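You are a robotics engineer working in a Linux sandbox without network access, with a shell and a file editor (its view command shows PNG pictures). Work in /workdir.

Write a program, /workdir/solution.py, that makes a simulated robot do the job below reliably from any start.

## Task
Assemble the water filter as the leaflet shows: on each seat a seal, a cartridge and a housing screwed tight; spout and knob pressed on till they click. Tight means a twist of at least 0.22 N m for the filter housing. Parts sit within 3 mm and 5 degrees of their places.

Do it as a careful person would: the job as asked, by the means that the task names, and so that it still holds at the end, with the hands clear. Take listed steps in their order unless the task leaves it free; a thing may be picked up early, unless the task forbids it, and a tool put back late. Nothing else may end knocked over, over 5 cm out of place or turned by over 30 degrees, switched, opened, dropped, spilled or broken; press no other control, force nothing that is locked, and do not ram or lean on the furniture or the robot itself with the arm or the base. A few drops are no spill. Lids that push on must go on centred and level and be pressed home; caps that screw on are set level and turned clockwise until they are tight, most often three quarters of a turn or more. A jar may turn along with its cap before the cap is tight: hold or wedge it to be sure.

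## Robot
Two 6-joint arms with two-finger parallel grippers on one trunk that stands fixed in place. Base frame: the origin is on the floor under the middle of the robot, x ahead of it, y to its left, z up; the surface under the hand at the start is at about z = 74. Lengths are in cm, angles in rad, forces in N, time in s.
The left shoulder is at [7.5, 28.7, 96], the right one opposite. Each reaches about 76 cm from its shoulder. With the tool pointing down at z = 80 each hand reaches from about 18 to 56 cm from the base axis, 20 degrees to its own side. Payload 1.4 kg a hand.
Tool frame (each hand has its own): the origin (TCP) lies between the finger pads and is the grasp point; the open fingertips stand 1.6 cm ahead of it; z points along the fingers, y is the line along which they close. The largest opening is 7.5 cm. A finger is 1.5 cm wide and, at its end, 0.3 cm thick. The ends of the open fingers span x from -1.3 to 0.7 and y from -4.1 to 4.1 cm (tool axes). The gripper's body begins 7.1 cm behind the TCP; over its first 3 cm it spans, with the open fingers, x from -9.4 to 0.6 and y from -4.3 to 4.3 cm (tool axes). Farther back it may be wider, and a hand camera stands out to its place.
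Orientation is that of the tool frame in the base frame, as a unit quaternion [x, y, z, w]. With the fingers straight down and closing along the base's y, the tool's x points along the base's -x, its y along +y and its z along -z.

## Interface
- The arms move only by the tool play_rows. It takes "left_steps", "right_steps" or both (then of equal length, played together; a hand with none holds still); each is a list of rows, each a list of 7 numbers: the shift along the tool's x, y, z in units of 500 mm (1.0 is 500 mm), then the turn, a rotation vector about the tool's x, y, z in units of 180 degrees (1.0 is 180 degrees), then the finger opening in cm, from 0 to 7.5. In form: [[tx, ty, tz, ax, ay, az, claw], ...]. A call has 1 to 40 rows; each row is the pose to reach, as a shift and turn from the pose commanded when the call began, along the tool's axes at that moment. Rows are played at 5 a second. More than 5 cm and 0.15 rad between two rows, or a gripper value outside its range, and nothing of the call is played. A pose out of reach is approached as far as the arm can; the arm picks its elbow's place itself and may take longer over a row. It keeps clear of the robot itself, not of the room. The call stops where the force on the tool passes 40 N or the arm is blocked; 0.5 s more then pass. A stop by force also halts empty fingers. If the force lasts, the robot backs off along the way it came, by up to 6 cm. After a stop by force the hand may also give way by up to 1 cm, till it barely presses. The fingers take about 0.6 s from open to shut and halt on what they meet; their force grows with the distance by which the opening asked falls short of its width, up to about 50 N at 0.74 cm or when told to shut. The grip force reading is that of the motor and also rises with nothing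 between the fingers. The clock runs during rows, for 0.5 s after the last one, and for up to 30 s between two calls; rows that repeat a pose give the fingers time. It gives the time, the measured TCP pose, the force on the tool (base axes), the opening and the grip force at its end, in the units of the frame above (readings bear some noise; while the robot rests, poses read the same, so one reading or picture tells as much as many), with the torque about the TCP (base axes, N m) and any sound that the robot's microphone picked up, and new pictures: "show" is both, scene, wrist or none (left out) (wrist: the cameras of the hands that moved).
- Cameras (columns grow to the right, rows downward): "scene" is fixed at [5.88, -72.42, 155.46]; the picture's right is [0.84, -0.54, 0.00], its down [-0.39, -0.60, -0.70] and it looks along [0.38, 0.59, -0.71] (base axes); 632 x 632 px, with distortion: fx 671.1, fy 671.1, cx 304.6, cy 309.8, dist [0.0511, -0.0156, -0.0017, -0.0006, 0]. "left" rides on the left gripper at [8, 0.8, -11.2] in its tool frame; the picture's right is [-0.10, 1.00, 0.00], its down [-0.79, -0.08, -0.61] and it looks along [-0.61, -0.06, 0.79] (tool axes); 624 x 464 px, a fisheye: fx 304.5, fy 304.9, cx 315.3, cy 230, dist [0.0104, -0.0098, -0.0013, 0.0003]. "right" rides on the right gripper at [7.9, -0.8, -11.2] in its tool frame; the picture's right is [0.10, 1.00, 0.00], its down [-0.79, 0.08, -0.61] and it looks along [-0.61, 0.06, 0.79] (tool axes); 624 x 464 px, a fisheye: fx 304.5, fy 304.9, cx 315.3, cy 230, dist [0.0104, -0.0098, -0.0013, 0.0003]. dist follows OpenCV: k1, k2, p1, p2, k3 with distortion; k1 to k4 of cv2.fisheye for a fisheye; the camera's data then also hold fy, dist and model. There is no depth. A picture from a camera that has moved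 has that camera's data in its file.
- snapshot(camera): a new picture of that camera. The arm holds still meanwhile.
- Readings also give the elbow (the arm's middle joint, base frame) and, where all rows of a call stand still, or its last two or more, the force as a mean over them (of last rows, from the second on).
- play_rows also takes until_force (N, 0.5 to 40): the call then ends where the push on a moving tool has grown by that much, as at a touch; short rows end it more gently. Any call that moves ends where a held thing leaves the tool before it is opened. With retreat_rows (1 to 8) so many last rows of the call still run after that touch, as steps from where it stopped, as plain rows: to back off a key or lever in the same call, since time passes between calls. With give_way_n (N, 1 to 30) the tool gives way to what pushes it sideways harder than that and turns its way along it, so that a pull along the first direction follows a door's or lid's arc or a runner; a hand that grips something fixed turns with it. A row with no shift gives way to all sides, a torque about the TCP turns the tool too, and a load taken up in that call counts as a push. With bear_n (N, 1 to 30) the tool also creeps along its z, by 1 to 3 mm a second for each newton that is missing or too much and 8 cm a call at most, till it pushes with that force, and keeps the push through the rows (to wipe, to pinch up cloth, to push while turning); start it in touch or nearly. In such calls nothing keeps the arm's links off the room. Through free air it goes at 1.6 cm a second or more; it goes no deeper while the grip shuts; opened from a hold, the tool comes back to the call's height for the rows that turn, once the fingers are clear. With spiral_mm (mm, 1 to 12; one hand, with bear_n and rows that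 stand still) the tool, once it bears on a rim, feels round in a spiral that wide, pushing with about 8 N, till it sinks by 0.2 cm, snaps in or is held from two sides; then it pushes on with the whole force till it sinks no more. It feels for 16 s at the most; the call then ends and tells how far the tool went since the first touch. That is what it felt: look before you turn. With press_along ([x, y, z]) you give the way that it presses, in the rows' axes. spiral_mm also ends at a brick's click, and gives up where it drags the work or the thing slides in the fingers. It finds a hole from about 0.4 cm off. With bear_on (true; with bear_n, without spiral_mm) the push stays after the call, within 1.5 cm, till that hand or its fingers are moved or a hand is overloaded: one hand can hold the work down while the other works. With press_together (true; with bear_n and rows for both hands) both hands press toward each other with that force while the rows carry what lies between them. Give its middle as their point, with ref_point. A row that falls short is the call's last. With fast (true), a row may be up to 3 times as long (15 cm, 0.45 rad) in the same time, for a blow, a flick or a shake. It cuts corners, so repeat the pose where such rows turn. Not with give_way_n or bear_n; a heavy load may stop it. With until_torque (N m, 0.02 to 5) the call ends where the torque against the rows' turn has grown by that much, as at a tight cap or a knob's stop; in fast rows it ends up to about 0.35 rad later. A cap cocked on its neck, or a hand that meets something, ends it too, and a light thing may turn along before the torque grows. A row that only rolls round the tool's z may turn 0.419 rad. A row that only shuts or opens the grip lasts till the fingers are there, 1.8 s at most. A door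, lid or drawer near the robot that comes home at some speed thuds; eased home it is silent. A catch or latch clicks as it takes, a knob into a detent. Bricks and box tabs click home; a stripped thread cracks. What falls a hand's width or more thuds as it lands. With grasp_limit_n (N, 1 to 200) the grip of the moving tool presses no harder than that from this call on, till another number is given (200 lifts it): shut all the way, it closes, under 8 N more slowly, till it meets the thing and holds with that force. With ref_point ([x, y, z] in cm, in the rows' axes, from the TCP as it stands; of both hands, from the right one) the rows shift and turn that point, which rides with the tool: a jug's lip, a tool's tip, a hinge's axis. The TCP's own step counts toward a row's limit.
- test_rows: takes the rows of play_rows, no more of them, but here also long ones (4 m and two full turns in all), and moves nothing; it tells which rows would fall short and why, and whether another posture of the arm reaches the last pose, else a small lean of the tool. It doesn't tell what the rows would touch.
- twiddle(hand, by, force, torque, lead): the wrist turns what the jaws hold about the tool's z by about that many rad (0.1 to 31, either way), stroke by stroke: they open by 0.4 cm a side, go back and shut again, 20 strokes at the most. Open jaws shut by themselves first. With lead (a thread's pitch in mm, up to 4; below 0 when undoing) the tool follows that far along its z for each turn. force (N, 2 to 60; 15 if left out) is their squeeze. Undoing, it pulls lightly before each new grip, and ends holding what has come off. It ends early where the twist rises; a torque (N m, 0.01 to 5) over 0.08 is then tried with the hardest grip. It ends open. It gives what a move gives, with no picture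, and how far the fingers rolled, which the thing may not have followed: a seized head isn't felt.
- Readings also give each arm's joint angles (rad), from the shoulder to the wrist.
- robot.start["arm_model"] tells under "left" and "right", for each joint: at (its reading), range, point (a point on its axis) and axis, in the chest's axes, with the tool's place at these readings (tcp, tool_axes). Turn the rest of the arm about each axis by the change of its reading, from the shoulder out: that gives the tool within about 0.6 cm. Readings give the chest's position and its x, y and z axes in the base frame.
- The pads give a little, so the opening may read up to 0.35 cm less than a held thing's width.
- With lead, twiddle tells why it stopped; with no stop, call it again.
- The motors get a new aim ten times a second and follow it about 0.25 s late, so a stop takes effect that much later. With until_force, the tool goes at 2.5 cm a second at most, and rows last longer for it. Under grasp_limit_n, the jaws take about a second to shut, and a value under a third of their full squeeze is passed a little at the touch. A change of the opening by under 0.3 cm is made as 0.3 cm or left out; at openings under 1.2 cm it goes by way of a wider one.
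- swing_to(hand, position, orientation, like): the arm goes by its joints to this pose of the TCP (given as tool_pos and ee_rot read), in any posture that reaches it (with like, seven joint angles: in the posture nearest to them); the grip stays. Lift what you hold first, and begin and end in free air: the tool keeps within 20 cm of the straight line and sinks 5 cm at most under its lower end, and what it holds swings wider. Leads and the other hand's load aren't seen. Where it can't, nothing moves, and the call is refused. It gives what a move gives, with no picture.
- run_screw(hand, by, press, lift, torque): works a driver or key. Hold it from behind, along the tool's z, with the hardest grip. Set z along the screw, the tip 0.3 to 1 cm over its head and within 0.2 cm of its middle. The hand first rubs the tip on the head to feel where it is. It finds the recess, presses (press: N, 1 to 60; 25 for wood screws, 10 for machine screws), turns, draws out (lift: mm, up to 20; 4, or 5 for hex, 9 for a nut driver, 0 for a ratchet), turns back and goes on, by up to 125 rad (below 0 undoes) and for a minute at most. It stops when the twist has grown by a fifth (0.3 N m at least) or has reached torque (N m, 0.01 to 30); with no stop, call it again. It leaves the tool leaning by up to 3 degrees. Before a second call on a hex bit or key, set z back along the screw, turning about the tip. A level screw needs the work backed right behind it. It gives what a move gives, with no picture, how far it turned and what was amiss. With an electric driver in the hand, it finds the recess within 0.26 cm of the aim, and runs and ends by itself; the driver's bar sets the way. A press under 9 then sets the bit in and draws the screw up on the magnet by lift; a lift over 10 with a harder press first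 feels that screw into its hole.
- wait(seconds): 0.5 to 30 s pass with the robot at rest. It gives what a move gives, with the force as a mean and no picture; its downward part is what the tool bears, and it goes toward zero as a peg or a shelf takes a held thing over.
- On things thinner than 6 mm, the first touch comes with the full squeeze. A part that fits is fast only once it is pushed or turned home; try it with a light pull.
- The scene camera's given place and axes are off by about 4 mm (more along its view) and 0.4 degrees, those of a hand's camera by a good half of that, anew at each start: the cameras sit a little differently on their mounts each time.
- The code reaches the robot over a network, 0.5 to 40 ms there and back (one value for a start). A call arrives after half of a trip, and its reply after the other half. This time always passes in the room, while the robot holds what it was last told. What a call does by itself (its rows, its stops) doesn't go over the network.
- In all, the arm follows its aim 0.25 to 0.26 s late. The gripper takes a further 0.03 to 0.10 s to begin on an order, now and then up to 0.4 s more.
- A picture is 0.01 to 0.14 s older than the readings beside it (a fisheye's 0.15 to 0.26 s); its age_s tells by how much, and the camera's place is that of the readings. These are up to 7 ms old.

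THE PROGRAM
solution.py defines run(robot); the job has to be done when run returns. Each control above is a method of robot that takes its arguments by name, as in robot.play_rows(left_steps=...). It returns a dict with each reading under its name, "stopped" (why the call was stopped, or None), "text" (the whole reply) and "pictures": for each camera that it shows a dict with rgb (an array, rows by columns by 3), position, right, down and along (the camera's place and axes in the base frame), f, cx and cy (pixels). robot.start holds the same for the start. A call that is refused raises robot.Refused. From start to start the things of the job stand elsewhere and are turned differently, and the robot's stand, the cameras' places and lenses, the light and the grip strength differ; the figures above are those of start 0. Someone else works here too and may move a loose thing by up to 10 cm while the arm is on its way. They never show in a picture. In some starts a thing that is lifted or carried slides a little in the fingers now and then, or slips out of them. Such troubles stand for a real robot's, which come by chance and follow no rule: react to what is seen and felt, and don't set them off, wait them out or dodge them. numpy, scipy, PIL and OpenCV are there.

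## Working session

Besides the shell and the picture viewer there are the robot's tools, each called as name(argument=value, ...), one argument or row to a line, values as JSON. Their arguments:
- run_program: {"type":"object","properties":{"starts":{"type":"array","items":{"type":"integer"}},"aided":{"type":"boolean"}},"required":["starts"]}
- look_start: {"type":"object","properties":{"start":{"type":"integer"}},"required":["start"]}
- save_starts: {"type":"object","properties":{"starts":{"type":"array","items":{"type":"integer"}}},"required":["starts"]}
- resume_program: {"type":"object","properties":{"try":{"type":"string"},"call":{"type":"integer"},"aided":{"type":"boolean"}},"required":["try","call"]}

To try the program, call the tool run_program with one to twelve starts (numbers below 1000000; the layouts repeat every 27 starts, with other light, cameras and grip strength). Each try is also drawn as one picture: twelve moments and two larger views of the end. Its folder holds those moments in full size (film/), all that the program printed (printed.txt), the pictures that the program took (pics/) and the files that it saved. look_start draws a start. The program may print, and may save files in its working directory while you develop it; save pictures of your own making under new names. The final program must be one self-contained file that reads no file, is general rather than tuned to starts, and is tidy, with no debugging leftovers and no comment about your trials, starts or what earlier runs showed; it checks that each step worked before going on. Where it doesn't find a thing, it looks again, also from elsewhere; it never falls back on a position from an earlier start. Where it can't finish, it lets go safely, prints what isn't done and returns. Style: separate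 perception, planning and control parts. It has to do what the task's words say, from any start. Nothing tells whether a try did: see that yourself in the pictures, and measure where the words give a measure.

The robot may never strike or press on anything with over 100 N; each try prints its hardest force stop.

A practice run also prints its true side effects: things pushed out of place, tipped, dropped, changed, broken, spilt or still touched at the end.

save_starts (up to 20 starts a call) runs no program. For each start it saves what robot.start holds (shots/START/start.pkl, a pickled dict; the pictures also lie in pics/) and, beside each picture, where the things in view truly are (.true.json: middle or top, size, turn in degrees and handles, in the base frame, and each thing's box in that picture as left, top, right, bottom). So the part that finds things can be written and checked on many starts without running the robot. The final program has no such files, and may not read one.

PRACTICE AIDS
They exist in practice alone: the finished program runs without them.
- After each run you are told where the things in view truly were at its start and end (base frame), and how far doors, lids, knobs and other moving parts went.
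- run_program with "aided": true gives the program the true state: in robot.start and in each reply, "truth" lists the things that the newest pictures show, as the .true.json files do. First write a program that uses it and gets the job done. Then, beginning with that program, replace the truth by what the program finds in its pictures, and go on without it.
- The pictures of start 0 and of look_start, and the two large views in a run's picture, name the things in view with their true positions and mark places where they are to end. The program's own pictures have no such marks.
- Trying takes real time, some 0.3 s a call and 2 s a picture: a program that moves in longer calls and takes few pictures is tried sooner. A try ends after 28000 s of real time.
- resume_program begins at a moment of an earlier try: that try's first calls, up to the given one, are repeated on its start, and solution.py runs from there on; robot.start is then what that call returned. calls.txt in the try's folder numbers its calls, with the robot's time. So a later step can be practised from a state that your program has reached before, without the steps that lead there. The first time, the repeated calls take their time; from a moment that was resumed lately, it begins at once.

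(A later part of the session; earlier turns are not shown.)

run_program(
  starts=[146,157,158,159,160,161,162,163,164,165,166,167],
  aided=false,
)

```text
start 146: the program ran to its end; ended at 1248 s after 403 calls; force stops 0; side effects: none; picture: runs/047_start146/film.png
truly, at the start (base frame, cm): water filter base middle [55.4, 3.1, 77.3], turned -78.0 degrees; sealing ring middle [36.2, 14.0, 75.8], turned -81.0 degrees; white sediment cartridge middle [45.8, 37.9, 77.8], turned -168.0 degrees; sealing ring middle [37.6, 5.6, 75.8], turned -81.0 degrees; black carbon cartridge middle [66.0, 26.9, 77.8], turned -159.0 degrees; sealing ring middle [38.9, -2.8, 75.8], turned -81.0 degrees; orange mineral cartridge middle [55.0, 34.6, 77.8], turned -34.0 degrees; filter housing middle [38.8, -15.8, 76.8], turned -152.0 degrees; filter housing middle [38.8, -28.1, 76.8], turned 30.0 degrees; filter housing middle [42.0, -46.0, 76.8], turned 123.0 degrees; swivel spout middle [66.5, -31.6, 75.2], turned -66.0 degrees; tap knob middle [45.6, 31.1, 74.9], turned -48.0 degrees; seal rest middle [37.6, 5.6, 74.8], turned -81.0 degrees; spout holder middle [58.9, -26.5, 75.5], turned -108.0 degrees
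truly, at the end (base frame, cm): water filter base middle [55.2, 3.0, 77.3], turned -80.0 degrees; sealing ring middle [53.4, 13.3, 77.8], turned -38.0 degrees; white sediment cartridge middle [53.3, 13.3, 82.9], turned 111.0 degrees; sealing ring middle [56.5, -4.1, 77.8], turned -111.0 degrees; black carbon cartridge middle [54.9, 4.6, 82.9], turned 152.0 degrees; sealing ring middle [54.9, 4.7, 77.8], turned -65.0 degrees; orange mineral cartridge middle [56.5, -4.0, 82.9], turned -113.0 degrees; filter housing middle [54.9, 4.7, 83.1], turned 82.0 degrees; filter housing middle [53.3, 13.3, 83.1], turned -166.0 degrees; filter housing middle [56.5, -4.0, 83.1], turned 177.0 degrees; swivel spout middle [60.5, -13.3, 86.2], turned -79.0 degrees; tap knob middle [54.9, -11.8, 79.2], turned -103.0 degrees; spout holder middle [58.9, -26.5, 75.5], turned -108.0 degrees
The water filter is assembled.

start 157: the program ran to its end; ended at 1321 s after 425 calls; force stops 0; side effects: none; picture: runs/047_start157/film.png
truly, at the start (base frame, cm): water filter base middle [55.0, 8.4, 77.3], turned -100.0 degrees; sealing ring middle [31.0, 4.1, 75.8], turned -85.0 degrees; white sediment cartridge middle [41.3, 7.8, 77.8], turned -9.0 degrees; sealing ring middle [31.8, -4.4, 75.8], turned -85.0 degrees; black carbon cartridge middle [45.0, 47.6, 77.8], turned 161.0 degrees; sealing ring middle [32.5, -12.9, 75.8], turned -85.0 degrees; orange mineral cartridge middle [54.9, 37.8, 77.8], turned -139.0 degrees; filter housing middle [44.4, -17.3, 76.8], turned 148.0 degrees; filter housing middle [31.5, -26.1, 76.8], turned 23.0 degrees; filter housing middle [45.1, -35.9, 76.8], turned 155.0 degrees; swivel spout middle [65.4, -23.2, 75.7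], turned 127.0 degrees; tap knob middle [36.9, 17.4, 74.9], turned -137.0 degrees; seal rest middle [31.8, -4.4, 74.8], turned -85.0 degrees; spout holder middle [58.2, -31.7, 75.5], turned -95.0 degrees
truly, at the end (base frame, cm): water filter base middle [55.0, 8.4, 77.3], turned -100.0 degrees; sealing ring middle [56.9, 18.8, 77.8], turned -48.0 degrees; white sediment cartridge middle [56.8, 18.7, 82.9], turned -48.0 degrees; sealing ring middle [53.7, 1.5, 77.8], turned -21.0 degrees; black carbon cartridge middle [55.3, 10.1, 82.9], turned 152.0 degrees; sealing ring middle [55.2, 10.2, 77.8], turned -96.0 degrees; orange mineral cartridge middle [53.7, 1.4, 82.9], turned 136.0 degrees; filter housing middle [55.3, 10.1, 83.1], turned -169.0 degrees; filter housing middle [56.9, 18.8, 83.1], turned 109.0 degrees; filter housing middle [53.7, 1.5, 83.1], turned -76.0 degrees; swivel spout middle [54.1, -8.7, 86.2], turned -100.0 degrees; tap knob middle [49.4, -5.3, 79.2], turned -172.0 degrees; spout holder middle [58.2, -31.7, 75.5], turned -95.0 degrees
orange cartridge, attempt 1: the left arm stopped: stopped in row 6 (left hand): the held thing left the tool; the commanded pose is now the measured one
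The water filter is assembled.

start 158: the program ran to its end; ended at 1194 s after 392 calls; force stops 0; side effects: none; picture: runs/047_start158/film.png
truly, at the start (base frame, cm): water filter base middle [58.5, -4.3, 77.3], turned 89.0 degrees; sealing ring middle [44.3, 0.7, 75.8], turned -99.0 degrees; white sediment cartridge middle [44.9, 19.4, 77.8], turned 105.0 degrees; sealing ring middle [43.0, -7.7, 75.8], turned -99.0 degrees; black carbon cartridge middle [51.8, 30.5, 77.8], turned -32.0 degrees; sealing ring middle [41.7, -16.1, 75.8], turned -99.0 degrees; orange mineral cartridge middle [67.7, 20.1, 77.8], turned -75.0 degrees; filter housing middle [66.5, -34.0, 76.8], turned -7.0 degrees; filter housing middle [42.4, -33.0, 76.8], turned 66.0 degrees; filter housing middle [29.7, -17.9, 76.8], turned -11.0 degrees; swivel spout middle [46.3, -48.3, 75.0], turned 43.0 degrees; tap knob middle [48.1, 12.8, 74.9], turned 68.0 degrees; seal rest middle [43.0, -7.7, 74.8], turned -99.0 degrees; spout holder middle [55.7, -34.0, 75.5], turned -82.0 degrees
truly, at the end (base frame, cm): water filter base middle [58.3, -3.9, 77.3], turned 90.0 degrees; sealing ring middle [58.2, -14.5, 77.8], turned 143.0 degrees; white sediment cartridge middle [58.3, -14.5, 82.9], turned 25.0 degrees; sealing ring middle [58.4, 3.2, 77.8], turned -37.0 degrees; black carbon cartridge middle [58.3, -5.7, 82.9], turned -121.0 degrees; sealing ring middle [58.3, -5.7, 77.8], turned 170.0 degrees; orange mineral cartridge middle [58.3, 3.1, 82.9], turned -105.0 degrees; filter housing middle [58.3, -14.4, 83.1], turned 158.0 degrees; filter housing middle [58.3, 3.2, 83.1], turned 155.0 degrees; filter housing middle [58.3, -5.6, 83.1], turned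 143.0 degrees; swivel spout middle [56.1, 13.1, 86.2], turned 90.0 degrees; tap knob middle [61.3, 10.6, 79.2], turned 47.0 degrees; spout holder middle [55.7, -34.0, 75.5], turned -82.0 degrees
The water filter is assembled.

start 159: the program ran to its end; ended at 1126 s after 362 calls; force stops 0; side effects: none; picture: runs/047_start159/film.png
truly, at the start (base frame, cm): water filter base middle [50.9, 2.8, 77.3], turned -101.0 degrees; sealing ring middle [36.1, 13.3, 75.8], turned -88.0 degrees; white sediment cartridge middle [36.5, 30.9, 77.8], turned -156.0 degrees; sealing ring middle [36.4, 4.8, 75.8], turned -88.0 degrees; black carbon cartridge middle [52.7, 48.9, 77.8], turned -144.0 degrees; sealing ring middle [36.6, -3.7, 75.8], turned -88.0 degrees; orange mineral cartridge middle [61.0, 27.2, 77.8], turned -11.0 degrees; filter housing middle [36.1, -28.2, 76.8], turned 100.0 degrees; filter housing middle [30.7, -14.0, 76.8], turned 12.0 degrees; filter housing middle [51.6, -44.2, 76.8], turned -113.0 degrees; swivel spout middle [50.5, -31.9, 76.2], turned 32.0 degrees; tap knob middle [28.0, 5.1, 74.9], turned 94.0 degrees; seal rest middle [36.4, 4.8, 74.8], turned -88.0 degrees; spout holder middle [59.1, -33.9, 75.5], turned -94.0 degrees
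truly, at the end (base frame, cm): water filter base middle [50.9, 2.8, 77.3], turned -101.0 degrees; sealing ring middle [51.2, 4.4, 77.8], turned -174.0 degrees; white sediment cartridge middle [52.9, 13.1, 82.9], turned 119.0 degrees; sealing ring middle [52.9, 13.1, 77.8], turned -72.0 degrees; black carbon cartridge middle [51.2, 4.4, 82.9], turned 118.0 degrees; sealing ring middle [49.5, -4.2, 77.8], turned -78.0 degrees; orange mineral cartridge middle [49.5, -4.2, 82.9], turned -92.0 degrees; filter housing middle [49.5, -4.2, 83.1], turned 160.0 degrees; filter housing middle [52.9, 13.1, 83.1], turned 163.0 degrees; filter housing middle [51.2, 4.4, 83.1], turned 156.0 degrees; swivel spout middle [49.7, -14.3, 86.2], turned -102.0 degrees; tap knob middle [45.1, -10.9, 79.2], turned 1.0 degrees; spout holder middle [59.1, -33.9, 75.5], turned -94.0 degrees
The water filter is assembled.

start 160: the program ran to its end; ended at 1177 s after 384 calls; force stops 0; side effects: none; picture: runs/047_start160/film.png
truly, at the start (base frame, cm): water filter base middle [56.2, 9.7, 77.3], turned 101.0 degrees; sealing ring middle [38.1, 11.3, 75.8], turned -79.0 degrees; white sediment cartridge middle [32.4, 21.8, 77.8], turned 74.0 degrees; sealing ring middle [39.7, 3.0, 75.8], turned -79.0 degrees; black carbon cartridge middle [54.9, 35.2, 77.8], turned -69.0 degrees; sealing ring middle [41.3, -5.4, 75.8], turned -79.0 degrees; orange mineral cartridge middle [35.5, 47.1, 77.8], turned 85.0 degrees; filter housing middle [45.7, -36.9, 76.8], turned 84.0 degrees; filter housing middle [33.0, -27.5, 76.8], turned 124.0 degrees; filter housing middle [50.5, -25.6, 79.0], turned -65.0 degrees; swivel spout middle [61.4, -28.6, 75.6], turned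 133.0 degrees; tap knob middle [29.5, 27.6, 74.9], turned -34.0 degrees; seal rest middle [39.7, 3.0, 74.8], turned -79.0 degrees; spout holder middle [59.7, -20.7, 75.5], turned -65.0 degrees
truly, at the end (base frame, cm): water filter base middle [56.1, 9.7, 77.3], turned 101.0 degrees; sealing ring middle [56.5, 8.0, 77.8], turned -17.0 degrees; white sediment cartridge middle [58.0, -0.7, 82.9], turned 76.0 degrees; sealing ring middle [54.7, 16.6, 77.8], turned -112.0 degrees; black carbon cartridge middle [56.4, 7.9, 82.9], turned -59.0 degrees; sealing ring middle [58.1, -0.7, 77.8], turned -69.0 degrees; orange mineral cartridge middle [54.8, 16.6, 82.9], turned -40.0 degrees; filter housing middle [54.7, 16.6, 83.1], turned -153.0 degrees; filter housing middle [58.0, -0.7, 83.1], turned -178.0 degrees; filter housing middle [56.4, 8.0, 83.1], turned -19.0 degrees; swivel spout middle [50.7, 25.9, 86.2], turned 101.0 degrees; tap knob middle [56.3, 24.5, 79.2], turned -40.0 degrees
housing on seat 3, attempt 1: the right arm stopped: stopped in row 5 (right hand): the held thing left the tool; the commanded pose is now the measured one
The water filter is assembled.

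start 161: the program ran to its end; ended at 1254 s after 374 calls; force stops 0; side effects: none; picture: runs/047_start161/film.png
truly, at the start (base frame, cm): water filter base middle [43.0, 6.0, 77.3], turned -90.0 degrees; sealing ring middle [30.0, 12.0, 75.8], turned -97.0 degrees; white sediment cartridge middle [36.2, 37.8, 77.8], turned 153.0 degrees; sealing ring middle [29.0, 3.6, 75.8], turned -97.0 degrees; black carbon cartridge middle [54.1, 6.3, 77.8], turned -126.0 degrees; sealing ring middle [28.0, -4.9, 75.8], turned -97.0 degrees; orange mineral cartridge middle [58.1, 25.1, 77.8], turned 102.0 degrees; filter housing middle [34.1, -19.1, 76.8], turned 164.0 degrees; filter housing middle [55.1, -12.2, 76.8], turned -116.0 degrees; filter housing middle [31.2, -31.0, 76.8], turned -151.0 degrees; swivel spout middle [52.3, -25.0, 75.4], turned -170.0 degrees; tap knob middle [34.6, 28.8, 74.9], turned -85.0 degrees; seal rest middle [29.0, 3.6, 74.8], turned -97.0 degrees; spout holder middle [48.6, -26.4, 75.5], turned -97.0 degrees
truly, at the end (base frame, cm): water filter base middle [43.0, 6.0, 77.3], turned -90.0 degrees; sealing ring middle [43.0, 7.8, 77.8], turned 46.0 degrees; white sediment cartridge middle [43.0, 16.6, 82.9], turned 63.0 degrees; sealing ring middle [43.1, 16.5, 77.8], turned 54.0 degrees; black carbon cartridge middle [43.0, 7.6, 82.9], turned 137.0 degrees; sealing ring middle [43.0, -1.0, 77.8], turned 170.0 degrees; orange mineral cartridge middle [43.0, -1.0, 82.9], turned 5.0 degrees; filter housing middle [43.0, 16.5, 83.1], turned 79.0 degrees; filter housing middle [43.0, 7.7, 83.1], turned -175.0 degrees; filter housing middle [43.0, -1.1, 83.1], turned 159.0 degrees; swivel spout middle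 [45.2, -11.0, 86.2], turned -90.0 degrees; tap knob middle [40.0, -8.5, 79.2], turned 98.0 degrees; spout holder middle [48.6, -26.5, 75.5], turned -97.0 degrees
The water filter is assembled.

start 162: the program ran to its end; ended at 1216 s after 391 calls; force stops 0; side effects: none; picture: runs/047_start162/film.png
truly, at the start (base frame, cm): water filter base middle [53.6, -3.9, 77.3], turned -63.0 degrees; sealing ring middle [35.1, 5.6, 75.8], turned -92.0 degrees; white sediment cartridge middle [36.3, 21.7, 77.8], turned -13.0 degrees; sealing ring middle [34.8, -2.9, 75.8], turned -92.0 degrees; black carbon cartridge middle [50.8, 36.6, 77.8], turned 81.0 degrees; sealing ring middle [34.6, -11.4, 75.8], turned -92.0 degrees; orange mineral cartridge middle [43.4, 20.6, 77.8], turned -92.0 degrees; filter housing middle [51.6, -48.8, 76.8], turned 174.0 degrees; filter housing middle [45.9, -31.9, 76.8], turned 14.0 degrees; filter housing middle [29.7, -31.3, 76.8], turned 111.0 degrees; swivel spout middle [39.9, -38.3, 75.0], turned 71.0 degrees; tap knob middle [29.9, 12.9, 74.9], turned 84.0 degrees; seal rest middle [34.8, -2.9, 74.8], turned -92.0 degrees; spout holder middle [56.5, -34.0, 75.5], turned -90.0 degrees
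truly, at the end (base frame, cm): water filter base middle [53.3, -3.9, 77.3], turned -64.0 degrees; sealing ring middle [52.5, -2.4, 77.8], turned -144.0 degrees; white sediment cartridge middle [48.6, 5.5, 82.9], turned -79.0 degrees; sealing ring middle [56.4, -10.3, 77.8], turned -112.0 degrees; black carbon cartridge middle [52.6, -2.4, 82.9], turned -65.0 degrees; sealing ring middle [48.6, 5.5, 77.8], turned -146.0 degrees; orange mineral cartridge middle [56.4, -10.3, 82.9], turned -152.0 degrees; filter housing middle [48.6, 5.5, 83.1], turned -49.0 degrees; filter housing middle [56.4, -10.2, 83.1], turned -171.0 degrees; filter housing middle [52.5, -2.4, 83.1], turned -178.0 degrees; swivel spout middle [62.8, -18.1, 86.2], turned -64.0 degrees; tap knob middle [57.0, -18.2, 79.2], turned 99.0 degrees; spout holder middle [56.5, -34.0, 75.5], turned -90.0 degrees
The water filter is assembled.

start 163: the program ran to its end; ended at 1234 s after 399 calls; force stops 0; side effects: none; picture: runs/047_start163/film.png
truly, at the start (base frame, cm): water filter base middle [53.0, -3.1, 77.3], turned -84.0 degrees; sealing ring middle [35.7, 8.7, 75.8], turned -86.0 degrees; white sediment cartridge middle [44.7, 19.1, 77.8], turned -84.0 degrees; sealing ring middle [36.3, 0.2, 75.8], turned -86.0 degrees; black carbon cartridge middle [61.0, 34.9, 77.8], turned 63.0 degrees; sealing ring middle [36.9, -8.3, 75.8], turned -86.0 degrees; orange mineral cartridge middle [53.2, 35.5, 77.8], turned -62.0 degrees; filter housing middle [38.4, -21.2, 76.8], turned 120.0 degrees; filter housing middle [42.2, -37.0, 76.8], turned -97.0 degrees; filter housing middle [51.6, -41.1, 76.8], turned -91.0 degrees; swivel spout middle [69.2, -17.2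, 75.0], turned 9.0 degrees; tap knob middle [42.2, 30.3, 74.9], turned 116.0 degrees; seal rest middle [36.3, 0.2, 74.8], turned -86.0 degrees
truly, at the end (base frame, cm): water filter base middle [52.8, -3.2, 77.3], turned -85.0 degrees; sealing ring middle [53.4, -10.3, 77.8], turned 148.0 degrees; white sediment cartridge middle [51.8, 7.3, 82.9], turned -168.0 degrees; sealing ring middle [51.7, 7.2, 77.8], turned -35.0 degrees; black carbon cartridge middle [52.7, -1.5, 82.9], turned -25.0 degrees; sealing ring middle [52.7, -1.4, 77.8], turned -142.0 degrees; orange mineral cartridge middle [53.5, -10.3, 82.9], turned -51.0 degrees; filter housing middle [51.8, 7.2, 83.1], turned -173.0 degrees; filter housing middle [52.6, -1.5, 83.1], turned 161.0 degrees; filter housing middle [53.4, -10.3, 83.1], turned 157.0 degrees; swivel spout middle [56.6, -19.9, 86.2], turned -84.0 degrees; tap knob middle [51.1, -17.9, 79.2], turned 39.0 degrees; spout holder middle [61.5, -34.0, 75.5], turned -90.0 degrees
The water filter is assembled.

start 164: the program ran to its end; ended at 1266 s after 377 calls; force stops 0; side effects: none; picture: runs/047_start164/film.png
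truly, at the start (base frame, cm): water filter base middle [43.6, -2.8, 77.3], turned -90.0 degrees; sealing ring middle [32.6, 11.0, 75.8], turned -95.0 degrees; white sediment cartridge middle [44.6, 21.3, 77.8], turned 50.0 degrees; sealing ring middle [31.9, 2.5, 75.8], turned -95.0 degrees; black carbon cartridge middle [40.2, 32.5, 77.8], turned 33.0 degrees; sealing ring middle [31.2, -6.0, 75.8], turned -95.0 degrees; orange mineral cartridge middle [45.5, 42.3, 77.8], turned -100.0 degrees; filter housing middle [35.1, -31.0, 76.8], turned -91.0 degrees; filter housing middle [25.4, -22.3, 76.8], turned 103.0 degrees; filter housing middle [61.5, -34.0, 76.8], turned 68.0 degrees; swivel spout middle [62.0, -10.0, 75.5], turned 69.0 degrees; tap knob middle [62.0, 2.2, 74.9], turned -19.0 degrees; seal rest middle [31.9, 2.5, 74.8], turned -95.0 degrees; spout holder middle [51.5, -34.0, 75.5], turned -90.0 degrees
truly, at the end (base frame, cm): water filter base middle [43.6, -2.8, 77.3], turned -90.0 degrees; sealing ring middle [43.6, -1.1, 77.8], turned -101.0 degrees; white sediment cartridge middle [43.6, 7.7, 82.9], turned 93.0 degrees; sealing ring middle [43.7, 7.6, 77.8], turned 32.0 degrees; black carbon cartridge middle [43.6, -1.1, 82.9], turned -107.0 degrees; sealing ring middle [43.6, -9.9, 77.8], turned 128.0 degrees; orange mineral cartridge middle [43.6, -9.9, 82.9], turned 163.0 degrees; filter housing middle [43.6, -1.1, 83.1], turned 154.0 degrees; filter housing middle [43.7, 7.7, 83.1], turned 81.0 degrees; filter housing middle [43.5, -9.9, 83.1], turned -170.0 degrees; swivel spout middle [45.7, -19.8, 86.2], turned -91.0 degrees; tap knob middle [40.5, -17.3, 79.2], turned 42.0 degrees; spout holder middle [51.5, -34.0, 75.5],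 turned -90.0 degrees
seal on seat 2, attempt 1: the right hand missed its grip
The water filter is assembled.

start 165: the program ran to its end; ended at 1277 s after 437 calls; force stops 0; side effects: none; picture: runs/047_start165/film.png
truly, at the start (base frame, cm): water filter base middle [65.3, -1.1, 77.3], turned 98.0 degrees; sealing ring middle [43.8, 9.1, 75.8], turned -97.0 degrees; white sediment cartridge middle [54.1, 40.6, 77.8], turned -91.0 degrees; sealing ring middle [42.7, 0.7, 75.8], turned -97.0 degrees; black carbon cartridge middle [40.0, 29.4, 77.8], turned -156.0 degrees; sealing ring middle [41.5, -7.6, 75.8], turned -98.0 degrees; orange mineral cartridge middle [55.9, 20.9, 77.8], turned 89.0 degrees; filter housing middle [45.0, -42.9, 76.8], turned -176.0 degrees; filter housing middle [34.5, -29.7, 76.8], turned 36.0 degrees; filter housing middle [37.8, -17.1, 76.8], turned 4.0 degrees; swivel spout middle [49.2, -17.1, 75.0], turned 2.0 degrees; tap knob middle [59.0, 27.4, 74.9], turned -7.0 degrees; seal rest middle [42.7, 0.7, 74.8], turned -97.0 degrees; spout holder middle [61.5, -29.0, 75.5], turned -90.0 degrees
truly, at the end (base frame, cm): water filter base middle [65.3, -1.1, 77.3], turned 98.0 degrees; sealing ring middle [66.7, -11.5, 77.8], turned -164.0 degrees; white sediment cartridge middle [66.7, -11.5, 82.9], turned -128.0 degrees; sealing ring middle [64.4, 6.0, 77.8], turned -121.0 degrees; black carbon cartridge middle [65.5, -2.8, 82.9], turned 145.0 degrees; sealing ring middle [65.5, -2.7, 77.8], turned -90.0 degrees; orange mineral cartridge middle [64.3, 5.9, 82.9], turned 100.0 degrees; filter housing middle [66.6, -11.5, 83.1], turned 175.0 degrees; filter housing middle [65.5, -2.8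, 83.1], turned 148.0 degrees; filter housing middle [64.3, 5.9, 83.1], turned 174.0 degrees; swivel spout middle [60.8, 15.5, 86.2], turned 98.0 degrees; tap knob middle [66.3, 13.7, 79.2], turned 31.0 degrees; spout holder middle [61.5, -29.0, 75.5], turned -90.0 degrees
The water filter is assembled.

start 166: the program ran to its end; ended at 1301 s after 407 calls; force stops 0; side effects: none; picture: runs/047_start166/film.png
truly, at the start (base frame, cm): water filter base middle [50.8, -5.2, 77.3], turned -93.0 degrees; sealing ring middle [31.5, 5.8, 75.8], turned -87.0 degrees; white sediment cartridge middle [63.1, 35.0, 77.8], turned -136.0 degrees; sealing ring middle [32.0, -2.7, 75.8], turned -87.0 degrees; black carbon cartridge middle [41.2, 19.6, 77.8], turned -34.0 degrees; sealing ring middle [32.5, -11.2, 75.8], turned -87.0 degrees; orange mineral cartridge middle [54.8, 35.0, 77.8], turned 94.0 degrees; filter housing middle [48.9, -36.5, 76.8], turned 37.0 degrees; filter housing middle [65.1, -26.6, 76.8], turned 163.0 degrees; filter housing middle [53.5, -49.5, 76.8], turned -75.0 degrees; swivel spout middle [61.7, -39.0, 75.8], turned -119.0 degrees; tap knob middle [32.8, 17.3, 74.9], turned -153.0 degrees; seal rest middle [32.0, -2.7, 74.8], turned -87.0 degrees; spout holder middle [58.7, -35.4, 75.5], turned -73.0 degrees
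truly, at the end (base frame, cm): water filter base middle [50.7, -5.1, 77.3], turned -93.0 degrees; sealing ring middle [50.7, -3.5, 77.8], turned 138.0 degrees; white sediment cartridge middle [51.3, 5.4, 82.9], turned 133.0 degrees; sealing ring middle [50.4, -12.2, 77.8], turned 167.0 degrees; black carbon cartridge middle [50.9, -3.4, 82.9], turned -120.0 degrees; sealing ring middle [51.3, 5.4, 77.8], turned -80.0 degrees; orange mineral cartridge middle [50.3, -12.2, 82.9], turned 92.0 degrees; filter housing middle [51.3, 5.4, 83.1], turned 165.0 degrees; filter housing middle [50.8, -3.4, 83.1], turned -108.0 degrees; filter housing middle [50.3, -12.2, 83.1], turned 160.0 degrees; swivel spout middle [51.9, -22.2, 86.2], turned -94.0 degrees; tap knob middle [46.9, -19.4, 79.2], turned -163.0 degrees; spout holder middle [58.7, -35.4, 75.5], turned -73.0 degrees
The water filter is assembled.

start 167: the program ran to its end; ended at 1375 s after 437 calls; force stops 0; side effects: none; picture: runs/047_start167/film.png
truly, at the start (base frame, cm): water filter base middle [58.0, 1.0, 77.3], turned -90.0 degrees; sealing ring middle [47.0, 6.4, 75.8], turned -89.0 degrees; white sediment cartridge middle [69.4, 21.6, 77.8], turned 72.0 degrees; sealing ring middle [47.1, -2.1, 75.8], turned -89.0 degrees; black carbon cartridge middle [49.7, 24.4, 77.8], turned 63.0 degrees; sealing ring middle [47.3, -10.6, 75.8], turned -89.0 degrees; orange mineral cartridge middle [42.4, 24.0, 77.8], turned 6.0 degrees; filter housing middle [39.6, -28.2, 76.8], turned 153.0 degrees; filter housing middle [54.8, -26.4, 76.8], turned -50.0 degrees; filter housing middle [71.1, -9.4, 76.8], turned -14.0 degrees; swivel spout middle [50.5, -43.4, 75.0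], turned -112.0 degrees; tap knob middle [48.4, 37.8, 74.9], turned 26.0 degrees; seal rest middle [47.1, -2.1, 74.8], turned -89.0 degrees
truly, at the end (base frame, cm): water filter base middle [58.0, 1.0, 77.3], turned -90.0 degrees; sealing ring middle [58.0, 2.6, 77.8], turned -142.0 degrees; white sediment cartridge middle [58.0, 11.5, 82.9], turned 1.0 degrees; sealing ring middle [58.0, 11.4, 77.8], turned -121.0 degrees; black carbon cartridge middle [58.0, 2.6, 82.9], turned 42.0 degrees; sealing ring middle [58.0, -6.1, 77.8], turned 178.0 degrees; orange mineral cartridge middle [58.1, -6.1, 82.9], turned -55.0 degrees; filter housing middle [58.0, 2.7, 83.1], turned -114.0 degrees; filter housing middle [58.0, -6.1, 83.1], turned 163.0 degrees; filter housing middle [58.0, 11.5, 83.1], turned 33.0 degrees; swivel spout middle [60.2, -16.0, 86.2], turned -89.0 degrees; tap knob middle [55.0, -13.5, 79.2], turned 71.0 degrees
The water filter is assembled.
```

```bash
cd /workdir && cmp solution.py runs/047_start167/solution.py && echo same
```

```text
same
```

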